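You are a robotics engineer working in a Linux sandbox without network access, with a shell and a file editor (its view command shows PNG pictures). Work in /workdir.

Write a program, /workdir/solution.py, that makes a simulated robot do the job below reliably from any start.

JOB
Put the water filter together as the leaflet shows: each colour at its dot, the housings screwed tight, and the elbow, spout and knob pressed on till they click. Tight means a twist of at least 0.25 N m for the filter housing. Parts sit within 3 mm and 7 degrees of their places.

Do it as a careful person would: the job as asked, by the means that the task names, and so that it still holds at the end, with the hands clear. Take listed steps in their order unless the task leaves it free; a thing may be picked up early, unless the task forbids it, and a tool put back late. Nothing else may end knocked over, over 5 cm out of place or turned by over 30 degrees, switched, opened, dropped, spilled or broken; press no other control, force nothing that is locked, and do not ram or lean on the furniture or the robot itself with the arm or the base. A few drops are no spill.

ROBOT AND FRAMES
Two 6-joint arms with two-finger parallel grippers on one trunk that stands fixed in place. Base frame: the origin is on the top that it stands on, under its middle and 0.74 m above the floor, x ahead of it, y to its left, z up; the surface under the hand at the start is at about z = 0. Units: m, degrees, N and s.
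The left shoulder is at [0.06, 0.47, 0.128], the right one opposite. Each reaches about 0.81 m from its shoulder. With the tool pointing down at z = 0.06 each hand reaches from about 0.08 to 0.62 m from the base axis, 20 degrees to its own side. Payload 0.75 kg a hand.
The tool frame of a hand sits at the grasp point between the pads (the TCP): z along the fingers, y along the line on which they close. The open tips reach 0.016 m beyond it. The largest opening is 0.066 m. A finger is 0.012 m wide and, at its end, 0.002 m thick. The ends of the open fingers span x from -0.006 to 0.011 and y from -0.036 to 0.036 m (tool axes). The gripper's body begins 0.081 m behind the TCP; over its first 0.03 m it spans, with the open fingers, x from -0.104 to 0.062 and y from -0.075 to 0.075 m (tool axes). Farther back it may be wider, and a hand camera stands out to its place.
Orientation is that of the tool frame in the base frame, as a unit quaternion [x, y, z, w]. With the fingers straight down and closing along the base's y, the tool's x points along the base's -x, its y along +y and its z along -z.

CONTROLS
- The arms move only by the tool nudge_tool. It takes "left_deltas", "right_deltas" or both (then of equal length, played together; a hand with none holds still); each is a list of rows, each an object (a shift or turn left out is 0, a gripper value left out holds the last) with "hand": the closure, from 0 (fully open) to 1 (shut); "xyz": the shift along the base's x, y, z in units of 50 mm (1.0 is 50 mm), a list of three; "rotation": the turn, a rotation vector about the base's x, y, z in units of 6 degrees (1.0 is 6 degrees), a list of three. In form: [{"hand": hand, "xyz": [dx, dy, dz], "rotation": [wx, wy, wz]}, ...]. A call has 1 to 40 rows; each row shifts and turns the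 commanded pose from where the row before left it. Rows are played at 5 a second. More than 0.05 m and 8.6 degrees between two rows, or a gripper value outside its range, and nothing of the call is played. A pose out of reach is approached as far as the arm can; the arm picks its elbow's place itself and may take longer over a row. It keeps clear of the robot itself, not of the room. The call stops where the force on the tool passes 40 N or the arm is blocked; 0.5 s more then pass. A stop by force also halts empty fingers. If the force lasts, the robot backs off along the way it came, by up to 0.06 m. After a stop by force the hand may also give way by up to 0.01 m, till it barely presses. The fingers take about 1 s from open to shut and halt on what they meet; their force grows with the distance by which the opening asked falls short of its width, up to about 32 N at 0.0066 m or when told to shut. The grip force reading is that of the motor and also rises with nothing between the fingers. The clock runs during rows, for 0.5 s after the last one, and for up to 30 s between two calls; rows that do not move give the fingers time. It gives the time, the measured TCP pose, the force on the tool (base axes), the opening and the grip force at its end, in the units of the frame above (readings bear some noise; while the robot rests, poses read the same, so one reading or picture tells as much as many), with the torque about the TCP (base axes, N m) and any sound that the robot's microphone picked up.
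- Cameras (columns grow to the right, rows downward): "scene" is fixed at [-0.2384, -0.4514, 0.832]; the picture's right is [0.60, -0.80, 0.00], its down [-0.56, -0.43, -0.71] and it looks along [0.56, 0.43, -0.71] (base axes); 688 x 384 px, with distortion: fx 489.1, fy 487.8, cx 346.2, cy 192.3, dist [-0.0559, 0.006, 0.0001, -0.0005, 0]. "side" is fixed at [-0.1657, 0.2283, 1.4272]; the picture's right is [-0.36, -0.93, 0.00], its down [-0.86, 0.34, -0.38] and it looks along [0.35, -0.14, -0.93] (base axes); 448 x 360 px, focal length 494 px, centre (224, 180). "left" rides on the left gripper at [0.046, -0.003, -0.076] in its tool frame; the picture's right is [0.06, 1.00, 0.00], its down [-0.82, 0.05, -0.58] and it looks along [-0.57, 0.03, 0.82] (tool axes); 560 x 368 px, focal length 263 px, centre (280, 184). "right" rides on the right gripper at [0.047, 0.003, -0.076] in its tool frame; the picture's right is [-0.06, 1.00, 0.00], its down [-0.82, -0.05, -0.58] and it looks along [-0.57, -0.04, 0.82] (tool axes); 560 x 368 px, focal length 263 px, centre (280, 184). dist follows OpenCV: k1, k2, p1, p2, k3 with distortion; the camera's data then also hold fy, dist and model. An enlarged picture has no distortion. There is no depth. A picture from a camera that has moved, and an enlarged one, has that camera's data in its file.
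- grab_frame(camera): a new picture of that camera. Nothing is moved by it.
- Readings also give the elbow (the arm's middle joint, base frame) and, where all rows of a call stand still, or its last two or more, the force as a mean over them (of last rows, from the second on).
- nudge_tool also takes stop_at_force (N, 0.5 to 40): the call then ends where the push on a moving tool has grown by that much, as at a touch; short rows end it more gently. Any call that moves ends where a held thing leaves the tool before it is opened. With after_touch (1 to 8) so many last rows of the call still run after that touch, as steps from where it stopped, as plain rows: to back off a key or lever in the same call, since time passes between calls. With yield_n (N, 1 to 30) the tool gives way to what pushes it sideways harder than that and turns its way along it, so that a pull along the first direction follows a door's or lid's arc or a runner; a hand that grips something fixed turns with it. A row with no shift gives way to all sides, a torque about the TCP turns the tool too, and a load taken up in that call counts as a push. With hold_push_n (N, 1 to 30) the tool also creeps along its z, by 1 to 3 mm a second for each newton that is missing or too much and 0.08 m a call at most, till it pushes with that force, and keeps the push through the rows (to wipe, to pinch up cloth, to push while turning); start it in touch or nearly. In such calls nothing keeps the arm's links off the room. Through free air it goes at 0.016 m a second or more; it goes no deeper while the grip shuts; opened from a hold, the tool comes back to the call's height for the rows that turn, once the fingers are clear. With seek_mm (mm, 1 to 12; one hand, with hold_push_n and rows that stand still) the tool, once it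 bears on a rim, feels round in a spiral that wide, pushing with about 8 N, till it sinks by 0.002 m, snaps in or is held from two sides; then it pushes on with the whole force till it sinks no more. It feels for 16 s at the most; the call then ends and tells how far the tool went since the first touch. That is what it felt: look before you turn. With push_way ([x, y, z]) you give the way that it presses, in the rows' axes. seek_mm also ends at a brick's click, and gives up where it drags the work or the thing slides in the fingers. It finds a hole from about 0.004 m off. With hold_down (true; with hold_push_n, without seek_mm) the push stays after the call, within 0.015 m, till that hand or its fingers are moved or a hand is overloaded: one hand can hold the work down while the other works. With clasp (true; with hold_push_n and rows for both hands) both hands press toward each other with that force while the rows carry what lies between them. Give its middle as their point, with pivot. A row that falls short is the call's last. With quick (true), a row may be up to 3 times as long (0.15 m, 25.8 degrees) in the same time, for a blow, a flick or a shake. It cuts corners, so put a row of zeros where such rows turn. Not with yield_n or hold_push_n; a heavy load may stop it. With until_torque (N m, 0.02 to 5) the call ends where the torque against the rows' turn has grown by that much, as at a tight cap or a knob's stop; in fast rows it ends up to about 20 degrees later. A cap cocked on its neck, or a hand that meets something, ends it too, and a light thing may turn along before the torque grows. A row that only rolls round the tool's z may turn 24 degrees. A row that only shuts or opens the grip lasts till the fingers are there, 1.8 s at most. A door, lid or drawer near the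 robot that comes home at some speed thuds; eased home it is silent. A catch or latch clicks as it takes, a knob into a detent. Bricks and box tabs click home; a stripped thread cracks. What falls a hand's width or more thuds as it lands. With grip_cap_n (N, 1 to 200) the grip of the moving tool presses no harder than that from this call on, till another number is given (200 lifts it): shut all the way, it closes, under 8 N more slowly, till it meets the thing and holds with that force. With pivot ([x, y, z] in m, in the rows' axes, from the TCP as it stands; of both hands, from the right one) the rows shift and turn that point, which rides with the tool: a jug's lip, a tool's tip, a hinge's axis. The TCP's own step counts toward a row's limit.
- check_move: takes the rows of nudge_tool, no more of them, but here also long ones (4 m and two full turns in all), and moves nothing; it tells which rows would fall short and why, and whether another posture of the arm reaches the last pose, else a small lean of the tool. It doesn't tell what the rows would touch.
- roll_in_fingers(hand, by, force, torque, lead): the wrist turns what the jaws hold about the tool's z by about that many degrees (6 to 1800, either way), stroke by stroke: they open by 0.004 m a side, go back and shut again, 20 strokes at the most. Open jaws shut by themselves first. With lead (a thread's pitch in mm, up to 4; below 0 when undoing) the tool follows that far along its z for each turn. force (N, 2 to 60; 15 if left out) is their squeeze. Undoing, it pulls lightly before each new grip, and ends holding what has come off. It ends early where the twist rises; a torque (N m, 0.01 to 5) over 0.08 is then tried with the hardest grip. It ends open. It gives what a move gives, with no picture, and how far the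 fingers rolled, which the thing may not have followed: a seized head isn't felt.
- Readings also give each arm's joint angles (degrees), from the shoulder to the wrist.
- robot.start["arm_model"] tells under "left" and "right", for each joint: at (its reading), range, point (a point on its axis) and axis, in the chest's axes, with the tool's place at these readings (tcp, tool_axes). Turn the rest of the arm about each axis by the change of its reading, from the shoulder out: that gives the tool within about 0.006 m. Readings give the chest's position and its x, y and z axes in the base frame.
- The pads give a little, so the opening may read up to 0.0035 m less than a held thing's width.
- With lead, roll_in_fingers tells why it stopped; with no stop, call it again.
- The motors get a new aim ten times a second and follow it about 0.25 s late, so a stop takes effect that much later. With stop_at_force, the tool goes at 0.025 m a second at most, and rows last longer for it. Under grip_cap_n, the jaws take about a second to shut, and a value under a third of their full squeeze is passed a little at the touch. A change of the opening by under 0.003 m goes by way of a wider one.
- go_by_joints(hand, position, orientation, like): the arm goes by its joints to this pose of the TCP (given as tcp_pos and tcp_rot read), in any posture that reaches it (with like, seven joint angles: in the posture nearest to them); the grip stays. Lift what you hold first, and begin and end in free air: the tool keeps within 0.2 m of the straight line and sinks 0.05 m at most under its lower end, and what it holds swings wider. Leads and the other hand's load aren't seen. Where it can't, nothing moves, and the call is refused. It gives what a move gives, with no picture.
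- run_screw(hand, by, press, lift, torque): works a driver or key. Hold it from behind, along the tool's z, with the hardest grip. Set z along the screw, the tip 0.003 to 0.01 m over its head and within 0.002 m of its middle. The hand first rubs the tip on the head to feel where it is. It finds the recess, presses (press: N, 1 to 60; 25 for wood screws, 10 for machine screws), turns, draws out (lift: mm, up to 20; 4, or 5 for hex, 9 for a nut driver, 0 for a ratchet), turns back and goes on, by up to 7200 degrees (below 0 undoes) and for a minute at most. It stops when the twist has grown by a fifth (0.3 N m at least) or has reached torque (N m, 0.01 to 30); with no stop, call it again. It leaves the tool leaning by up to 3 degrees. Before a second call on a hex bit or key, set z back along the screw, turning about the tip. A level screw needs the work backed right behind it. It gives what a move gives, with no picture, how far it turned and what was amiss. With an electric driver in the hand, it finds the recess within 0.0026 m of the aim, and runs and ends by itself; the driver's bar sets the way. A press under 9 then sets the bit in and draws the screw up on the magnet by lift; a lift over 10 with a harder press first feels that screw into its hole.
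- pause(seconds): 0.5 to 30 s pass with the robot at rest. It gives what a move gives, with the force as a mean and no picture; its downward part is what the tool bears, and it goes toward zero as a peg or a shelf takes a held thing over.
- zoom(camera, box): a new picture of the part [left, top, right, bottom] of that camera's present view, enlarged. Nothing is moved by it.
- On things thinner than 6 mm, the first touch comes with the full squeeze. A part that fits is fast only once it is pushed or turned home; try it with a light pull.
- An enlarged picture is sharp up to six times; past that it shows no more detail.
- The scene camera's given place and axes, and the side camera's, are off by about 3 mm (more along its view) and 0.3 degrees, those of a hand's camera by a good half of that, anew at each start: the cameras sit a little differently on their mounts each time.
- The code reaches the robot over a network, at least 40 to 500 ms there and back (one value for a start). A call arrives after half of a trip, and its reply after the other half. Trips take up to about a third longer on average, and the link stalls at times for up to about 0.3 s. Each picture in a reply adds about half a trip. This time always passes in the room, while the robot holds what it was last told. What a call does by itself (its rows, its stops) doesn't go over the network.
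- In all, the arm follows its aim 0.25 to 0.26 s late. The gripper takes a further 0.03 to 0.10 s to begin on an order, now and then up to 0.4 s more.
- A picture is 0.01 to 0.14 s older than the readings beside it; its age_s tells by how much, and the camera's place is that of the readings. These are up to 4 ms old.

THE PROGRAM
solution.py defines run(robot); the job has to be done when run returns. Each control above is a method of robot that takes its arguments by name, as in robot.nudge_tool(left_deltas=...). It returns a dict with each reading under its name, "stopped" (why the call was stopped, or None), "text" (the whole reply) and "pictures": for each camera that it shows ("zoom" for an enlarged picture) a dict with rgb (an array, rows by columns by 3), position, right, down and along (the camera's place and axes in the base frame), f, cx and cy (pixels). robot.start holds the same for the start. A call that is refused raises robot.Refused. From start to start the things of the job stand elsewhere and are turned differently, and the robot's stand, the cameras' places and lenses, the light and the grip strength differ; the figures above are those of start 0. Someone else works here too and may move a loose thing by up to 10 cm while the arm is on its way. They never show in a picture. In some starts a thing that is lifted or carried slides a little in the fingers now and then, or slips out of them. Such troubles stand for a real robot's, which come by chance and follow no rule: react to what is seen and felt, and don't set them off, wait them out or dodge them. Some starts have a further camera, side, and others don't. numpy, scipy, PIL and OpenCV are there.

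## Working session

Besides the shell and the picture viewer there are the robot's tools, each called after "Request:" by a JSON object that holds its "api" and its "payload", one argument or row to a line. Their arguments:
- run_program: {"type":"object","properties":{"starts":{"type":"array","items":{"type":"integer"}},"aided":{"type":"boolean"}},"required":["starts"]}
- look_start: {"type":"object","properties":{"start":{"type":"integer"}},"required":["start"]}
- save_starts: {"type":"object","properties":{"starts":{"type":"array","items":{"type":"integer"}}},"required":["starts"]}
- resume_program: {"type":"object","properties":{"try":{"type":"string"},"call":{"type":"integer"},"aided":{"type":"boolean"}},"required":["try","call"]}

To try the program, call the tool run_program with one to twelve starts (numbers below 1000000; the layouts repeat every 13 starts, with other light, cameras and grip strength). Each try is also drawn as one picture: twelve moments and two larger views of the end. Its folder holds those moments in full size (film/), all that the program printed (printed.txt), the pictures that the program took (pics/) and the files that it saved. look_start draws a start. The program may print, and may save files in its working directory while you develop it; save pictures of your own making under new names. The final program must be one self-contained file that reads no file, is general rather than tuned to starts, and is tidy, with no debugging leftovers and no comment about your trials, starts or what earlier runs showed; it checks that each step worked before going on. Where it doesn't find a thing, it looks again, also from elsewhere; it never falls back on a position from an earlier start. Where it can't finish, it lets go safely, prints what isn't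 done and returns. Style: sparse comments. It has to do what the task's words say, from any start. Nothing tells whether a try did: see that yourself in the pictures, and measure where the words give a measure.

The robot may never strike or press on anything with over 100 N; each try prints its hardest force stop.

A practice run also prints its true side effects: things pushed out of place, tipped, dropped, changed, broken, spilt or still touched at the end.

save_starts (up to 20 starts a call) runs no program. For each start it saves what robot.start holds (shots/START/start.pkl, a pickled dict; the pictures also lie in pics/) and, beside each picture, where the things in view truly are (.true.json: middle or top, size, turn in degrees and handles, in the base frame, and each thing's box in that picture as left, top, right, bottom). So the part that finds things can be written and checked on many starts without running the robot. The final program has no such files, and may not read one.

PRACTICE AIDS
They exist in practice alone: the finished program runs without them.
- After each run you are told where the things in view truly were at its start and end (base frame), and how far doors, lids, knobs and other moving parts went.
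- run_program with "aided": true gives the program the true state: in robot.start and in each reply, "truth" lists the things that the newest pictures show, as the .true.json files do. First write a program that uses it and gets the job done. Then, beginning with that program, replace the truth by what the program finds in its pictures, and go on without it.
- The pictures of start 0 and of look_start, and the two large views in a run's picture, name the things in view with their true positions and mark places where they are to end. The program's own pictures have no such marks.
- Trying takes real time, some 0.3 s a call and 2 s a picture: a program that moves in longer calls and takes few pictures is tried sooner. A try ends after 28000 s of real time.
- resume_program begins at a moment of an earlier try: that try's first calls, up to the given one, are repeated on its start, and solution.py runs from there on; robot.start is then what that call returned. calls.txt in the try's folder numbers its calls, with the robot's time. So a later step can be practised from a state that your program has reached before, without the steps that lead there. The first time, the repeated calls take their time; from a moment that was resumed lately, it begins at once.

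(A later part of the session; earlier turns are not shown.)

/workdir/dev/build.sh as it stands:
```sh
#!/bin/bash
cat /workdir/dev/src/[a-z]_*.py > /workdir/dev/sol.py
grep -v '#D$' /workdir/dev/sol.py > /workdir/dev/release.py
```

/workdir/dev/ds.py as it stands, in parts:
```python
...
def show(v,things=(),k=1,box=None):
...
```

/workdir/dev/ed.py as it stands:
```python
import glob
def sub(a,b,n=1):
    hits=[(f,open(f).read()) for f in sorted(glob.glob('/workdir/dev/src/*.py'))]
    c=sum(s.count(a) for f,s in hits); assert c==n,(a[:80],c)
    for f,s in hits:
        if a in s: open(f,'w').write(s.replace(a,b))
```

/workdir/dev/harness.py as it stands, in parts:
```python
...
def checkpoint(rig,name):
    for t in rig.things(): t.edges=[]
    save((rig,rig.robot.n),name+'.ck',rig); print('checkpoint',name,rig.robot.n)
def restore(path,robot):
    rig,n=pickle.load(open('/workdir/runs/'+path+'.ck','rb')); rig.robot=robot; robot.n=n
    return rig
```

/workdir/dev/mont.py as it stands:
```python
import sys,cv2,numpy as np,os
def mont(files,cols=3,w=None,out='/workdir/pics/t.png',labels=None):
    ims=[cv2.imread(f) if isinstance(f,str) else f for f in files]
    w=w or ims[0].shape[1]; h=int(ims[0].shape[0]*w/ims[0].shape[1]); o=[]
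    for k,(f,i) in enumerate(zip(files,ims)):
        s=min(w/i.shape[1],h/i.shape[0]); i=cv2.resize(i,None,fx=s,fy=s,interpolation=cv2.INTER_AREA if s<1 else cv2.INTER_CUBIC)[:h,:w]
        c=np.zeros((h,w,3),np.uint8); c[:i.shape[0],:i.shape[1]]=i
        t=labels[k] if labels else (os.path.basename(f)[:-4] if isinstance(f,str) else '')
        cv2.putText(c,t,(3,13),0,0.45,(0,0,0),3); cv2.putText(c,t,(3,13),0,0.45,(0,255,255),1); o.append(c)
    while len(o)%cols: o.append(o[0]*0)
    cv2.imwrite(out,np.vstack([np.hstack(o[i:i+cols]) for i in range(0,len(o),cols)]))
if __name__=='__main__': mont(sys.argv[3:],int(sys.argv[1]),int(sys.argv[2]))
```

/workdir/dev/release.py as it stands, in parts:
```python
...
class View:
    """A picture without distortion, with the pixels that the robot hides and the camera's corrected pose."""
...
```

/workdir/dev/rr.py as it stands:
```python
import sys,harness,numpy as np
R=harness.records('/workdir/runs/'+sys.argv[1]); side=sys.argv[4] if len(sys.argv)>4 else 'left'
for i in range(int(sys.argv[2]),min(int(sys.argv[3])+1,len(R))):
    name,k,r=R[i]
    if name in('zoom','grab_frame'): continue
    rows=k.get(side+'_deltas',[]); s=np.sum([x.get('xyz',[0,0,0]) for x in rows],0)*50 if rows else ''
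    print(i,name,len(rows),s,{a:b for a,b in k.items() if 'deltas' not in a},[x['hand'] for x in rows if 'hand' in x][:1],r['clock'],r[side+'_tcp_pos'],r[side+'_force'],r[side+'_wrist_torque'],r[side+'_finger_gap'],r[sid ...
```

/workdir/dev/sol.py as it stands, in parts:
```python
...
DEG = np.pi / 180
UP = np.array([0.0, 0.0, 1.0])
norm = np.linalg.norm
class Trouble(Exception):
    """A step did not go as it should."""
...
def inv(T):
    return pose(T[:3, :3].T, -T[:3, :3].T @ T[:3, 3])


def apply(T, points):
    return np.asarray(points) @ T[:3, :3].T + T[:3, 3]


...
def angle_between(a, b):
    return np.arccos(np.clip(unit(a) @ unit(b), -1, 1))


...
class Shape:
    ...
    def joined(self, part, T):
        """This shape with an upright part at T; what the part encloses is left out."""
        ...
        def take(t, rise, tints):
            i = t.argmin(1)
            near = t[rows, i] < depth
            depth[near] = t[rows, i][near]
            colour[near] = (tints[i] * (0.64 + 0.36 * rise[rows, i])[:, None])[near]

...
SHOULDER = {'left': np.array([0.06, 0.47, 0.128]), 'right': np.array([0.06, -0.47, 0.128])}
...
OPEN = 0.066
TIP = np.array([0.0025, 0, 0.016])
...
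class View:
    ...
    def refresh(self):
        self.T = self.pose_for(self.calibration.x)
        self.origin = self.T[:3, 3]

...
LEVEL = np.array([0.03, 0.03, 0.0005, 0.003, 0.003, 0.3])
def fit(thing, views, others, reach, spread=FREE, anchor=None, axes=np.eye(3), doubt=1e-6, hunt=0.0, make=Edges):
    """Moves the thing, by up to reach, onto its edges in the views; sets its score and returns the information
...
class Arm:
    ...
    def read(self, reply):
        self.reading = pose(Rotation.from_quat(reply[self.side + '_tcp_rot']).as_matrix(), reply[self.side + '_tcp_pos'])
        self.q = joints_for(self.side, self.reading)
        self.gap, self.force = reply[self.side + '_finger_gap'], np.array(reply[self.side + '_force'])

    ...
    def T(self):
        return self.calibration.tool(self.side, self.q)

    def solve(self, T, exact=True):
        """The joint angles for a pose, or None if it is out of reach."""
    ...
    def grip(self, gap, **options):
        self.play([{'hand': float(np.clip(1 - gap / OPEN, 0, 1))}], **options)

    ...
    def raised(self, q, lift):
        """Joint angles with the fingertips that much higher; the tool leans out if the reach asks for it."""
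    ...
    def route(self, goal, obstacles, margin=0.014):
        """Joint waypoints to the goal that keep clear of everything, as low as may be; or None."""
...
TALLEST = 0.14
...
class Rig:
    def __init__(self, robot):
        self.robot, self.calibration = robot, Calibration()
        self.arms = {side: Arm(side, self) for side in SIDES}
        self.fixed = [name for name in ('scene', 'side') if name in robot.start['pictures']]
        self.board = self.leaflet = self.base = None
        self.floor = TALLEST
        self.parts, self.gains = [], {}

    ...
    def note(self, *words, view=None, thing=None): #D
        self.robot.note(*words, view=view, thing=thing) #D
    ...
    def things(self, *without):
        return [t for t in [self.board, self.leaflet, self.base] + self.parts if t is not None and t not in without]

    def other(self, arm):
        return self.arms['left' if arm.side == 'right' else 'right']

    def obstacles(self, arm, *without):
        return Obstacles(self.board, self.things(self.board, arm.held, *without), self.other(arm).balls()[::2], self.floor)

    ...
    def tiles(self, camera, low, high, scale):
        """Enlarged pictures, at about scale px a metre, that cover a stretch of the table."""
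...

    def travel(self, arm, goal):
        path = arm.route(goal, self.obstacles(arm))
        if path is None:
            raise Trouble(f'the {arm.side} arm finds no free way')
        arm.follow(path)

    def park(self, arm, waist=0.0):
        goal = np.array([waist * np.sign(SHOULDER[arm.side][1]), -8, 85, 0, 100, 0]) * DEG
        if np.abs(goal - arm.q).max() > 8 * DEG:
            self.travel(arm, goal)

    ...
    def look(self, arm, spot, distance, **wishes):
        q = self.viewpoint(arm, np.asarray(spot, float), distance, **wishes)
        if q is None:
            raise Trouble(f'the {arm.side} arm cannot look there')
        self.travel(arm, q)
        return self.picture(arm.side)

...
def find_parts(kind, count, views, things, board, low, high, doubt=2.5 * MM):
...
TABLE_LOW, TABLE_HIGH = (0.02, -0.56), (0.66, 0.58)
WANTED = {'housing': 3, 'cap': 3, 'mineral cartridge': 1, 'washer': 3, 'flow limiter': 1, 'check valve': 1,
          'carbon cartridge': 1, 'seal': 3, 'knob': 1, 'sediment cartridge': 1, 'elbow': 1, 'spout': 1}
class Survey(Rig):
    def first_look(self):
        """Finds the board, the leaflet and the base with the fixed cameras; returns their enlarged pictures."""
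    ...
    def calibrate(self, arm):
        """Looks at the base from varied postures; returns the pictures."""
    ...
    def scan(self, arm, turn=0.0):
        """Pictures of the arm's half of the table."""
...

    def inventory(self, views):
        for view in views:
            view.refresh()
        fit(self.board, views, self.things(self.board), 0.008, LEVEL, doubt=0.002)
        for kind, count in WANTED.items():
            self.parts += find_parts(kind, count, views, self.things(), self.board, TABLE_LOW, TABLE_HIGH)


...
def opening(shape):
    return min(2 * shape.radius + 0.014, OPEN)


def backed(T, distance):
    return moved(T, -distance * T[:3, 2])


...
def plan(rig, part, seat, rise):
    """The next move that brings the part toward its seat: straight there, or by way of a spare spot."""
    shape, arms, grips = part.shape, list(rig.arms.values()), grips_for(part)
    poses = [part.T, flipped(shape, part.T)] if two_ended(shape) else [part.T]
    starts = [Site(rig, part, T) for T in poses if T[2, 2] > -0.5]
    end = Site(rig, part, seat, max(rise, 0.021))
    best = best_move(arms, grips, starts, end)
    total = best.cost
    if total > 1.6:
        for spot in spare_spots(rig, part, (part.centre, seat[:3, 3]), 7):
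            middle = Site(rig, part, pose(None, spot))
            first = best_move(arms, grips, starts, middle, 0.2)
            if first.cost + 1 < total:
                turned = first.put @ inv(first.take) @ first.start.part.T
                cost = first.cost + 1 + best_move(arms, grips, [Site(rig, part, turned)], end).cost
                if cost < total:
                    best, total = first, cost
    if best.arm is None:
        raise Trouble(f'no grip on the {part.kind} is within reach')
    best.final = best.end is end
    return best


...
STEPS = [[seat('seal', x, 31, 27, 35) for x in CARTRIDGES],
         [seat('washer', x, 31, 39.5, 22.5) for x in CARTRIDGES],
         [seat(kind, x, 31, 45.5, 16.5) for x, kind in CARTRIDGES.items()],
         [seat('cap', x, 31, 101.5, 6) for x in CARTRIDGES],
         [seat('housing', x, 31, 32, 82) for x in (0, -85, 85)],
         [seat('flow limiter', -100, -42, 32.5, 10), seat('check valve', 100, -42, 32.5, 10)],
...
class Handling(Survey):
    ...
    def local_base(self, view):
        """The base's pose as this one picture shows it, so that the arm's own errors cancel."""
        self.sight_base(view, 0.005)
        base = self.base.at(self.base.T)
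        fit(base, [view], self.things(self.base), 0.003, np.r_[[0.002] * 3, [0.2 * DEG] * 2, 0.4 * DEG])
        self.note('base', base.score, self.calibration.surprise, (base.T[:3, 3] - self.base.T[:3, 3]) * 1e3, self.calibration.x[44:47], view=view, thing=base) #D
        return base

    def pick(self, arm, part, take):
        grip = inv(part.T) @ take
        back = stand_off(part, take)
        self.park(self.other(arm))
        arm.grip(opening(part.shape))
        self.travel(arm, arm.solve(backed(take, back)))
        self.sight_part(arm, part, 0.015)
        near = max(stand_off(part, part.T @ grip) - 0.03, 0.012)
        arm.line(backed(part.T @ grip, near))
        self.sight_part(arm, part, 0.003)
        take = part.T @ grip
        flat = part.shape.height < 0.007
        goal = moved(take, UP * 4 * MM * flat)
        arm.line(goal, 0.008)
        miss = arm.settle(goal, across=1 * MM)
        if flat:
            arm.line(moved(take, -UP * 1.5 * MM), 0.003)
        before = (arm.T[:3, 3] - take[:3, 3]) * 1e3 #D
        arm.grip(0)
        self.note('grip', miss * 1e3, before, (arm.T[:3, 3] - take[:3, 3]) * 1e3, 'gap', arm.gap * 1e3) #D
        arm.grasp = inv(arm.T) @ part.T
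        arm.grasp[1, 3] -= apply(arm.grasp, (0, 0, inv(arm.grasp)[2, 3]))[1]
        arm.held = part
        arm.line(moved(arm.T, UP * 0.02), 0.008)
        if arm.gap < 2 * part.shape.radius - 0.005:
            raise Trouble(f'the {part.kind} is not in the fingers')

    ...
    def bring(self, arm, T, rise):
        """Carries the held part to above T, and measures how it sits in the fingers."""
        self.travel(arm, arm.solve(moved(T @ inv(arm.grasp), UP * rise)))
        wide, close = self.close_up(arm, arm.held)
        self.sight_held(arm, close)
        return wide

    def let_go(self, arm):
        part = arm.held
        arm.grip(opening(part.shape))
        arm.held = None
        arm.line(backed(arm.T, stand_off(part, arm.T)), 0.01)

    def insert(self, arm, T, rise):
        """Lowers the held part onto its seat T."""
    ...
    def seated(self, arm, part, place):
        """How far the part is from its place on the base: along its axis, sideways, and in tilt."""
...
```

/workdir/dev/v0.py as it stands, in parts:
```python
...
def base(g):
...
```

Request:
{"api": "resume_program", "payload": {
  "try": "011_start1",
  "call": 100
}}

```text
start 1: the program ran to its end; ended at 123 s after 12 calls; force stops 0; side effects: none; picture: runs/012_start1/film.png
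truly, at the start (base frame, m): filter base middle [0.405, 0.015, 0.043], turned -90.0 degrees; housing seal middle [0.157, 0.114, 0.003], turned 165.0 degrees; cartridge washer middle [0.493, 0.211, 0.015], turned 81.0 degrees; sediment cartridge middle [0.502, 0.307, 0.043], turned -86.0 degrees; cartridge cap middle [0.122, -0.162, 0.006], turned 111.0 degrees; housing seal middle [0.261, 0.208, 0.015], turned -63.0 degrees; cartridge washer middle [0.416, 0.292, 0.015], turned -12.0 degrees; carbon cartridge middle [0.43, 0.396, 0.043], turned -85.0 degrees; cartridge cap middle [0.346, -0.473, 0.006], turned 174.0 degrees; housing seal middle [0.274, 0.11, 0.015], turned -153.0 degrees; cartridge washer middle [0.102, 0.226, 0.003], turned 176.0 degrees; mineral cartridge middle [0.17, 0.209, 0.031], turned -23.0 degrees; cartridge cap middle [0.529, -0.349, 0.013], turned 129.0 degrees; flow limiter middle [0.202, -0.027, 0.009], turned -26.0 degrees; check valve middle [0.235, -0.239, 0.021], turned -54.0 degrees; filter housing middle [0.45, -0.175, 0.057], turned -90.0 degrees
truly, at the end (base frame, m): filter base middle [0.405, 0.015, 0.043], turned -90.0 degrees; housing seal middle [0.157, 0.114, 0.003], turned 165.0 degrees; cartridge washer middle [0.493, 0.211, 0.015], turned 81.0 degrees; sediment cartridge middle [0.502, 0.307, 0.043], turned -86.0 degrees; cartridge cap middle [0.122, -0.162, 0.006], turned 111.0 degrees; housing seal middle [0.261, 0.208, 0.015], turned -63.0 degrees; cartridge washer middle [0.416, 0.292, 0.015], turned -12.0 degrees; carbon cartridge middle [0.43, 0.396, 0.043], turned -85.0 degrees; cartridge cap middle [0.346, -0.473, 0.006], turned 174.0 degrees; housing seal middle [0.272, 0.111, 0.015], turned -151.0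 degrees; cartridge washer middle [0.102, 0.226, 0.003], turned 176.0 degrees; mineral cartridge middle [0.17, 0.209, 0.031], turned -23.0 degrees; cartridge cap middle [0.529, -0.349, 0.013], turned 129.0 degrees; flow limiter middle [0.202, -0.027, 0.009], turned -26.0 degrees; check valve middle [0.235, -0.239, 0.021], turned -54.0 degrees; filter housing middle [0.45, -0.175, 0.057], turned -90.0 degrees
None cpu 0
```

```bash
cd /workdir/runs/012_start1; cat out.txt; python3 /workdir/dev/mont.py 2 700 pics/*zoom.png
```

```text
[0.2757, 0.1135, 0.0627] 0.0491 None
[0.2759, 0.1128, 0.0726] 0.0001 stopped in row 3 (left hand): the held thing left the tool; the commanded pose is now the measured one
[0.274, 0.1154, 0.0765] 0.0001 None
[0.274, 0.1157, 0.0899] 0.0001 None
[0.2743, 0.1151, 0.1049] 0.0001 None
[0.2747, 0.1146, 0.1201] 0.0001 None
```

View /workdir/pics/t.png

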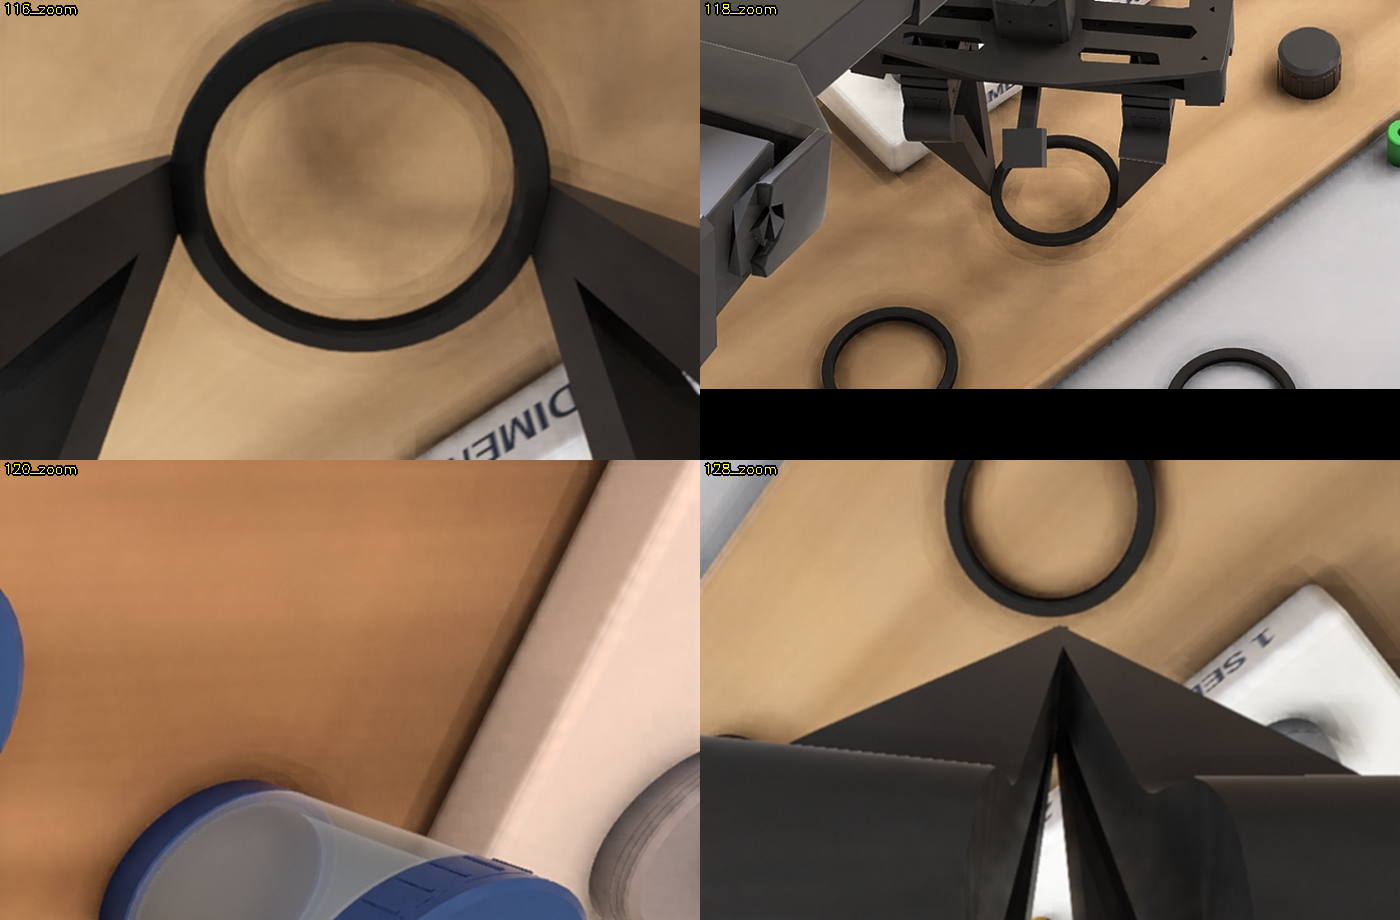

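```bash
cd /workdir/dev; python3 - <<'E'
from ed import sub
sub("    best.final = best.end is end\n","    best.final, best.cost = best.end is end, total\n")
sub("""    if best.arm is None:
        raise Trouble(f'no grip on the {part.kind} is within reach')
""","")
s=open('src/h_survey.py').read()
a=s.index("    def inventory")
s=s[:a]+'''    def missing(self):
        there = [t.kind for t in self.parts] + self.done
        return {kind: count - there.count(kind) for kind, count in WANTED.items() if count > there.count(kind)}

    def gather(self, views, low=TABLE_LOW, high=TABLE_HIGH):
        """Adds the missing parts that the views show."""
        for view in views:
            view.refresh()
        for kind, count in self.missing().items():
            found = find_parts(kind, count, views, self.things(), self.board, low, high)
            self.parts += found
            for t in found: self.note('found', kind, t.score, t.T[:3, 3] * 1e3, angle_between(t.axis, UP) / DEG) #D
        for view in views:
            view.maps = {}

    def lift_clear(self, arm):
        tip = apply(arm.T, TIP)[2] - (arm.held.shape.reach if arm.held else 0)
        goal = arm.raised(arm.q, TALLEST + 0.03 - tip) if tip < TALLEST + 0.02 else None
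        if goal is not None:
            self.travel(arm, goal)

    def search(self, spot=None):
        """Looks for the missing parts: first about the spot, then over the whole table."""
        for arm in self.arms.values():
            self.lift_clear(arm)
        self.floor = TALLEST
        try:
            if spot is not None:
                spot = np.r_[spot[:2], 0.02]
                arm = min(self.arms.values(), key=lambda a: norm(SHOULDER[a.side] - spot))
                self.park(self.other(arm))
                views = [self.look(arm, spot, 0.33, turn=turn, below=16) for turn in (-45, 45)]
                self.park(arm)
                views += [view for camera in self.fixed for view in self.tiles(camera, spot - 0.1, spot + 0.1, 1100)]
                self.gather(views, np.maximum(spot[:2] - 0.16, TABLE_LOW), np.minimum(spot[:2] + 0.16, TABLE_HIGH))
            for turn in (30, -40):
                if self.missing():
                    views = []
                    for arm in self.arms.values():
                        self.park(self.other(arm), turn / 2)
                        views += self.scan(arm, turn)
                    self.park(arm, turn / 2)
                    self.gather(views + [view for camera in self.fixed for view in self.tiles(camera, TABLE_LOW, TABLE_HIGH, 1100)])
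        finally:
            self.floor = 0

    def survey(self):
        views = self.first_look()
        for arm in self.arms.values():
            views += self.calibrate(arm) + self.scan(arm)
            self.park(arm)
        for view in views:
            view.refresh()
        fit(self.board, views, self.things(self.board), 0.008, LEVEL, doubt=0.002)
        self.gather(views)
        self.search()


'''
open('src/h_survey.py','w').write(s)
sub("self.parts, self.gains = [], {}","self.parts, self.done, self.gains = [], [], {}")
s=open('src/j_work.py').read()
s+='''

class Job(Handling):
    def install(self, arm, part, place, rise, end):
        wide = self.bring(arm, end, rise + 0.008)
        self.insert(arm, self.local_base(wide).T @ place, rise)
        self.let_go(arm)
        self.seated(arm, part, place)

    def recover(self, arm, part):
        """Lets go safely, and finds the part again."""
        if arm.held and arm.gap > 2 * part.shape.radius - 0.005:
            raise RuntimeError('still held')
        arm.held = None
        arm.grip(OPEN)
        self.parts.remove(part)
        self.search(part.centre)

    def set_down(self, arm, T):
        self.bring(arm, T, 0.02)
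        self.insert(arm, T, 0.002)
        self.let_go(arm)

    def fill(self, kind, place, rise):
        """Puts a part of that kind in its place on the base."""
        for attempt in range(8):
            moves = [(plan(self, t, self.base.T @ place, rise + 0.008), t) for t in self.parts if t.kind == kind]
            move, part = min(moves, key=lambda m: m[0].cost)
            if move.arm is None:
                raise Trouble(f'no grip on the {kind} is within reach')
            self.note('PLAN', kind, place[:2, 3] * 1e3, move.arm.side, move.final, move.cost, angle_between(move.take[:3, 2], -UP) / DEG, angle_between(move.put[:3, 2], -UP) / DEG) #D
            part.T = move.start.part.T
            end = move.put @ inv(move.take) @ part.T
            try:
                self.pick(move.arm, part, move.take)
                if not move.final:
                    self.set_down(move.arm, end)
                    continue
                self.install(move.arm, part, place, rise, end)
            except Trouble as trouble:
                self.note('TROUBLE', trouble) #D
                self.recover(move.arm, part)
                continue
            self.parts.remove(part)
            self.done.append(kind)
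            self.base.shape = self.base.shape.joined(part.shape, place)
            return
'''
open('src/j_work.py','w').write(s)
sub("""        arm.grip(opening(part.shape))
        self.travel(arm, arm.solve(backed(take, back)))""","""        self.travel(arm, arm.solve(backed(take, back)))
        arm.grip(opening(part.shape))""")
sub("""    def travel(self, arm, goal):
        path = arm.route(goal, self.obstacles(arm))""","""    def travel(self, arm, goal):
        path = None if goal is None else arm.route(goal, self.obstacles(arm))""")
sub("""        self.travel(arm, arm.solve(backed(take, back)))
        arm.grip(opening(part.shape))""","""        arm.grip(opening(part.shape))
        self.travel(arm, arm.solve(backed(take, back)))""")
E
./build.sh; cat > ../solution.py <<'E'
import sys; sys.path.insert(0,'/workdir/dev')
from sol import *
import harness
@harness.logged
def run(robot):
    rig=harness.restore('011_start1/survey',robot); rig.__class__=Job; rig.done=[]
    for k,step in enumerate(STEPS[:4]):
        for s in step: rig.fill(*s)
        harness.checkpoint(rig,f'step{k}')
    return robot.clock
E
```

```text
(no output)
```

Request:
{"api": "resume_program", "payload": {
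  "try": "011_start1",
  "call": 87
}}

```text
start 1: the program ran to its end; ended at 151 s after 67 calls; force stops 0; side effects: none; picture: runs/013_start1/film.png
truly, at the start (base frame, m): filter base middle [0.405, 0.015, 0.043], turned -90.0 degrees; housing seal middle [0.157, 0.114, 0.003], turned 165.0 degrees; cartridge washer middle [0.493, 0.211, 0.015], turned 81.0 degrees; sediment cartridge middle [0.502, 0.307, 0.043], turned -86.0 degrees; cartridge cap middle [0.122, -0.162, 0.006], turned 111.0 degrees; housing seal middle [0.261, 0.208, 0.015], turned -63.0 degrees; cartridge washer middle [0.416, 0.292, 0.015], turned -12.0 degrees; carbon cartridge middle [0.43, 0.396, 0.043], turned -85.0 degrees; cartridge cap middle [0.346, -0.473, 0.006], turned 174.0 degrees; housing seal middle [0.274, 0.11, 0.015], turned -153.0 degrees; cartridge washer middle [0.102, 0.226, 0.003], turned 176.0 degrees; mineral cartridge middle [0.17, 0.209, 0.031], turned -23.0 degrees; cartridge cap middle [0.529, -0.349, 0.013], turned 129.0 degrees; flow limiter middle [0.202, -0.027, 0.009], turned -26.0 degrees; check valve middle [0.235, -0.239, 0.021], turned -54.0 degrees; filter housing middle [0.45, -0.175, 0.057], turned -90.0 degrees
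truly, at the end (base frame, m): filter base middle [0.405, 0.015, 0.043], turned -90.0 degrees; housing seal middle [0.122, 0.074, 0.003], turned 166.0 degrees; cartridge washer middle [0.493, 0.211, 0.015], turned 81.0 degrees; sediment cartridge middle [0.502, 0.307, 0.043], turned -86.0 degrees; cartridge cap middle [0.122, -0.162, 0.006], turned 111.0 degrees; housing seal middle [0.435, 0.1, 0.041], turned -53.0 degrees; cartridge washer middle [0.416, 0.292, 0.015], turned -12.0 degrees; carbon cartridge middle [0.43, 0.396, 0.043], turned -85.0 degrees; cartridge cap middle [0.346, -0.473, 0.006], turned 174.0 degrees; housing seal middle [0.435, 0.015, 0.041], turned -149.0 degrees; cartridge washer middle [0.102, 0.226, 0.003], turned 176.0 degrees; mineral cartridge middle [0.17, 0.209, 0.031], turned -23.0 degrees; cartridge cap middle [0.529, -0.349, 0.013], turned 129.0 degrees; flow limiter middle [0.202, -0.027, 0.009], turned -26.0 degrees; check valve middle [0.235, -0.239, 0.021], turned -54.0 degrees; filter housing middle [0.45, -0.175, 0.057], turned -90.0 degrees
~~~~~~~~~^^^^^^^^^^^^^^^^
  File "/workdir/dev/sol.py", line 1678, in recover
    self.search(part.centre)
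    ~~~~~~~~~~~^^^^^^^^^^^^^
  File "/workdir/dev/sol.py", line 1342, in search
    views += [view for camera in self.fixed for view in self.tiles(camera, spot - 0.1, spot + 0.1, 1100)]
                                                        ~~~~~~~~~~^^^^^^^^^^^^^^^^^^^^^^^^^^^^^^^^^^^^^^
  File "/workdir/dev/sol.py", line 952, in tiles
    whole = View(self.robot.start['pictures'][camera], camera, self.calibration)
                 ~~~~~~~~~~~~~~~~~~~~~~~~~~~~^^^^^^^^
KeyError: 'scene'
 cpu 3
```

```bash
cd /workdir/runs/013_start1; grep -v '^  ' out.txt | cut -c1-170; python3 /workdir/dev/mont.py 4 460 $(ls fits/*.jpg | sed -n '3,6p;9,12p')
```

```text
87@0 PLAN seal [-85.,31.] left True 0.14 0.42 0.00
91@79[1] sight seal 0.53 [1.1,1.6,-0.] z 12.02 tilt 0.38
94@80[2] sight seal 0.50 [-0.2,-0.1,0.2] z 12.23 tilt 0.56
102@88 grip [0.525,-0.213,0.78] [-0.8,-0.5,-1.2] [-1.2,-1.9,-1.4] gap 53.50
106@92[3] held seal 0.72 [-0.2,-0.1,-0.] [-0.6,-0.3,-0.1]
106@92[4] base 0.50 1.63 [0.2,0.3,-0.2] [0.406,0.016,-1.576]
114@101 insert [-0.7,-0.,0.6] tilt 0.54 end [-0.2,-0.7,0.1] 0.34 [-1.8,1.8,5.4]
118@103[5] base 0.50 3.64 [0.239,-0.024,0.505] [0.406,0.016,-1.576]
118@103[6] seated seal 0.63 [0.232,-0.172,-0.926] [-0.4,-0.1,0.3]
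118@103 PLAN seal [0.,31.] left True 0.28 8.22 8.00
122@107[7] sight seal 0.53 [0.259,0.682,-0.069] z 11.84 tilt 0.57
125@108[8] sight seal 0.55 [-0.2,0.3,0.1] z 11.94 tilt 0.52
129@113 grip [-0.9,-0.,-0.4] [0.226,-0.137,-0.454] [-0.4,-0.5,-0.8] gap 53.50
133@116[9] held seal 0.74 [-0.3,-0.1,0.7] [0.,0.,-0.]
133@116[10] base 0.56 3.36 [0.339,0.169,0.274] [0.406,0.016,-1.576]
137@123 insert [-0.3,-0.3,-0.9] tilt 0.18 end [0.459,-0.137,-0.152] 0.20 [0.7,-1.3,10.5]
141@125[11] base 0.61 1.72 [0.1,0.,0.4] [0.406,0.016,-1.575]
141@125[12] seated seal 0.63 [0.1,0.1,-0.1] [0.4,-0.5,3.6]
141@125 PLAN seal [85.,31.] right True 0.33 7.68 8.00
146@134[13] sight seal 0.00 [-5.2,-5.7,0.] z 0.26 tilt 0.35
146@134 TROUBLE the seal is not where it was
Traceback (most recent call last):
sol.Trouble: the seal is not where it was

During handling of the above exception, another exception occurred:

Traceback (most recent call last):
KeyError: 'scene'
```

View /workdir/pics/t.png

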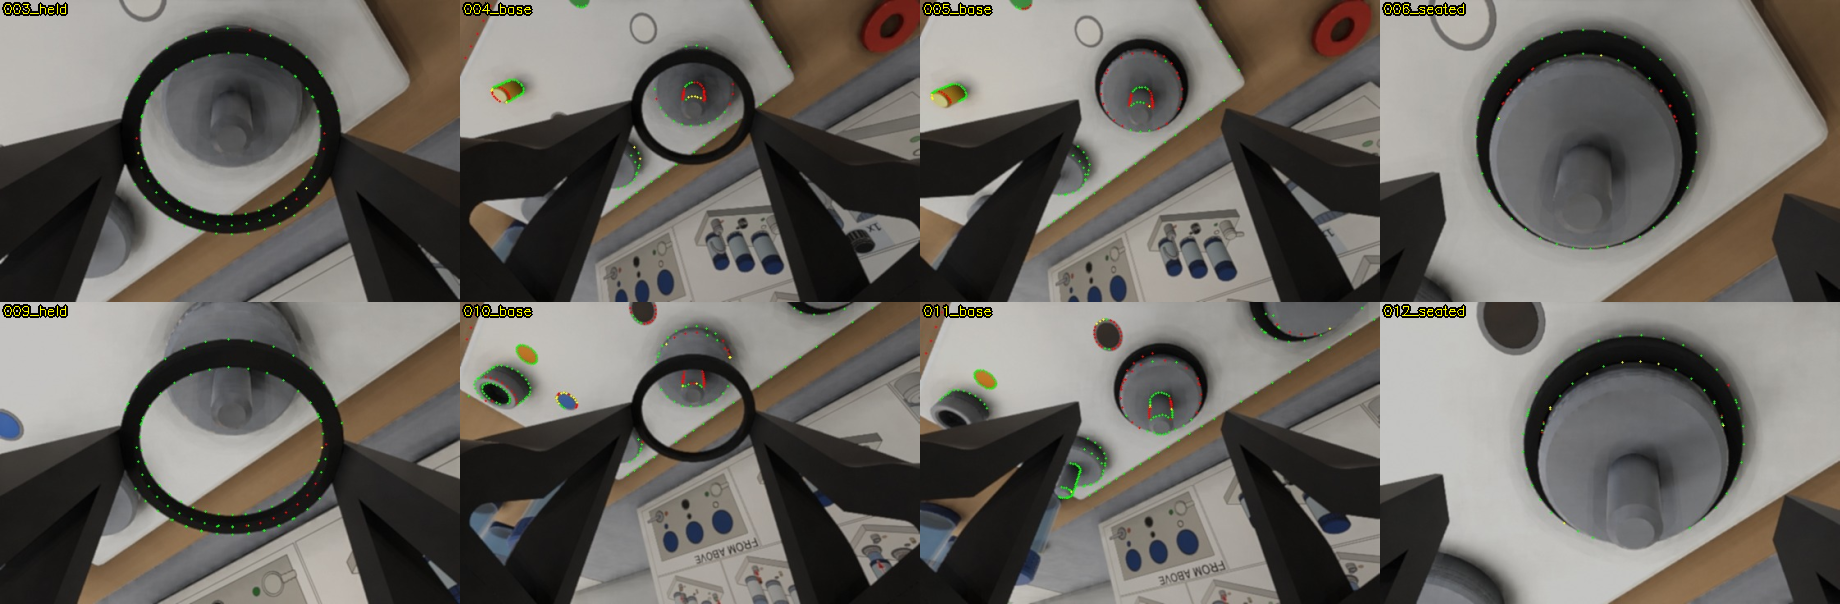

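```bash
cd /workdir/dev; python3 - <<'E'
from ed import sub
sub("        whole = View(self.robot.start['pictures'][camera], camera, self.calibration)\n","        whole = self.fixed[camera]\n")
sub("self.fixed = [name for name in ('scene', 'side') if name in robot.start['pictures']]","self.fixed = {name: View(picture, name, self.calibration) for name, picture in robot.start['pictures'].items()\n                      if name in ('scene', 'side')}")
E
./build.sh; sed -i "s/rig.done=\[\]/rig.done=[]; P=harness.unpack(harness.records('\/workdir\/runs\/011_start1')[0][2])['pictures']; rig.fixed={n:View(P[n],n,rig.calibration) for n in rig.fixed}/" ../solution.py
```

```text
(no output)
```

Request:
{"api": "resume_program", "payload": {
  "try": "011_start1",
  "call": 87
}}

```text
start 1: the program ran to its end; ended at 225 s after 147 calls; force stops 0; side effects: wf washer0 is still touched; picture: runs/014_start1/film.png
truly, at the start (base frame, m): filter base middle [0.405, 0.015, 0.043], turned -90.0 degrees; housing seal middle [0.157, 0.114, 0.003], turned 165.0 degrees; cartridge washer middle [0.493, 0.211, 0.015], turned 81.0 degrees; sediment cartridge middle [0.502, 0.307, 0.043], turned -86.0 degrees; cartridge cap middle [0.122, -0.162, 0.006], turned 111.0 degrees; housing seal middle [0.261, 0.208, 0.015], turned -63.0 degrees; cartridge washer middle [0.416, 0.292, 0.015], turned -12.0 degrees; carbon cartridge middle [0.43, 0.396, 0.043], turned -85.0 degrees; cartridge cap middle [0.346, -0.473, 0.006], turned 174.0 degrees; housing seal middle [0.274, 0.11, 0.015], turned -153.0 degrees; cartridge washer middle [0.102, 0.226, 0.003], turned 176.0 degrees; mineral cartridge middle [0.17, 0.209, 0.031], turned -23.0 degrees; cartridge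 cap middle [0.529, -0.349, 0.013], turned 129.0 degrees; flow limiter middle [0.202, -0.027, 0.009], turned -26.0 degrees; check valve middle [0.235, -0.239, 0.021], turned -54.0 degrees; filter housing middle [0.45, -0.175, 0.057], turned -90.0 degrees
truly, at the end (base frame, m): filter base middle [0.405, 0.015, 0.043], turned -90.0 degrees; housing seal middle [0.435, -0.069, 0.041], turned 47.0 degrees; cartridge washer middle [0.432, 0.012, 0.095], turned 77.0 degrees; sediment cartridge middle [0.502, 0.307, 0.043], turned -86.0 degrees; cartridge cap middle [0.122, -0.162, 0.006], turned 111.0 degrees; housing seal middle [0.435, 0.101, 0.041], turned -61.0 degrees; cartridge washer middle [0.435, 0.101, 0.054], turned -34.0 degrees; carbon cartridge middle [0.43, 0.396, 0.043], turned -85.0 degrees; cartridge cap middle [0.346, -0.473, 0.006], turned 174.0 degrees; housing seal middle [0.435, 0.016, 0.041], turned -152.0 degrees; cartridge washer middle [0.102, 0.226, 0.003], turned 176.0 degrees; mineral cartridge middle [0.17, 0.209, 0.031], turned -23.0 degrees; cartridge cap middle [0.529, -0.349, 0.013], turned 129.0 degrees; flow limiter middle [0.202, -0.027, 0.009], turned -26.0 degrees; check valve middle [0.235, -0.239, 0.021], turned -54.0 degrees; filter housing middle [0.45, -0.175, 0.057], turned -90.0 degrees
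 cannot reach')
sol.Trouble: the left arm cannot reach

During handling of the above exception, another exception occurred:

Traceback (most recent call last):
  File "/workdir/dev/harness.py", line 39, in run
    try: res=main(Rec(robot))
             ~~~~^^^^^^^^^^^^
  File "solution.py", line 8, in run
    for s in step: rig.fill(*s)
                   ~~~~~~~~^^^^
  File "/workdir/dev/sol.py", line 1704, in fill
    self.recover(move.arm, part)
    ~~~~~~~~~~~~^^^^^^^^^^^^^^^^
  File "/workdir/dev/sol.py", line 1675, in recover
    raise RuntimeError('still held')
RuntimeError: still held
 cpu 5
```

```bash
cd /workdir/runs/014_start1; grep -v '^  ' out.txt | cut -c1-150 | tail -n +17 | head -40; python3 /workdir/dev/mont.py 4 460 $(ls fits/*.jpg | tail -8)
```

```text
141@125[11] base 0.53 3.25 [0.,0.3,0.3] [0.406,0.016,-1.576]
141@125[12] seated seal 0.60 [-0.1,0.4,0.1] [0.1,-0.9,4.]
141@125 PLAN seal [85.,31.] right True 0.33 7.68 8.00
146@134[13] sight seal 0.01 [-4.5,-6.8,-0.] z 0.20 tilt 0.34
146@134 TROUBLE the seal is not where it was
156@151 found seal 0.93 [125.2,76.3,-0.3] 0.39
156@151 PLAN seal [85.,31.] right True 0.36 7.67 8.00
160@157[14] sight seal 0.60 [0.862,-0.103,-0.183] z -0.44 tilt 0.43
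163@158[15] sight seal 0.57 [-0.1,0.1,0.1] z -0.34 tilt 0.70
172@167 grip [0.674,-0.833,-0.875] [-1.6,1.8,-0.4] [-2.5,0.2,-1.3] gap 53.70
176@172[16] held seal 0.59 [0.214,-0.097,0.031] [-0.2,-0.3,-0.]
176@172[17] base 0.55 9.36 [0.624,-0.21,0.409] [0.406,0.016,-1.576]
182@180 insert [0.247,0.186,-0.376] tilt 0.66 end [-1.,-0.1,-0.3] 0.56 [0.4,2.4,10.4]
186@182[18] base 0.58 3.41 [0.205,-0.013,0.019] [0.406,0.016,-1.576]
186@182[19] seated seal 0.66 [-0.7,-0.4,-0.2] [0.427,0.297,0.053]
checkpoint step0 186
186@182 PLAN washer [-85.,31.] left True 0.13 0.10 0.00
191@189[20] sight washer 0.31 [-0.2,-0.2,-0.6] z 11.46 tilt 1.01
194@191[21] sight washer 0.33 [0.,0.2,-0.5] z 10.95 tilt 1.41
203@198 grip [0.3,0.4,4.] [-0.7,-0.8,0.5] [-0.5,-0.7,0.9] gap 28.50
207@202[22] held washer 0.38 [0.278,0.027,0.423] [-0.2,-3.,-0.2]
207@202[23] base 0.56 1.26 [0.222,0.156,0.081] [0.406,0.016,-1.576]
215@210 insert [-0.5,0.4,-0.8] tilt 0.45 end [0.309,-0.457,-0.004] 0.42 [1.,-1.2,4.4]
219@213[24] base 0.53 3.76 [0.279,-0.078,0.362] [0.406,0.016,-1.576]
219@213[25] seated washer 0.35 [0.,0.,-0.7] [1.083,-0.656,0.04]
219@213 PLAN washer [0.,31.] left True 0.27 8.03 8.00
223@216[26] sight washer 0.39 [-0.1,0.5,-0.6] z 11.70 tilt 0.59
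226@217[27] sight washer 0.39 [0.1,0.1,-0.2] z 11.55 tilt 0.48
230@222 grip [-0.2,0.4,0.8] [0.643,-0.081,-0.616] [-1.8,-3.5,-0.4] gap 28.60
234@225[28] held washer 0.44 [0.74,0.17,-0.336] [0.2,-4.9,0.4]
234@225[29] base 0.55 4.66 [0.632,-0.119,-0.353] [0.406,0.016,-1.576]
234@225 TROUBLE the left arm cannot reach
Traceback (most recent call last):
sol.Trouble: the left arm cannot reach

During handling of the above exception, another exception occurred:

Traceback (most recent call last):
RuntimeError: still held
```

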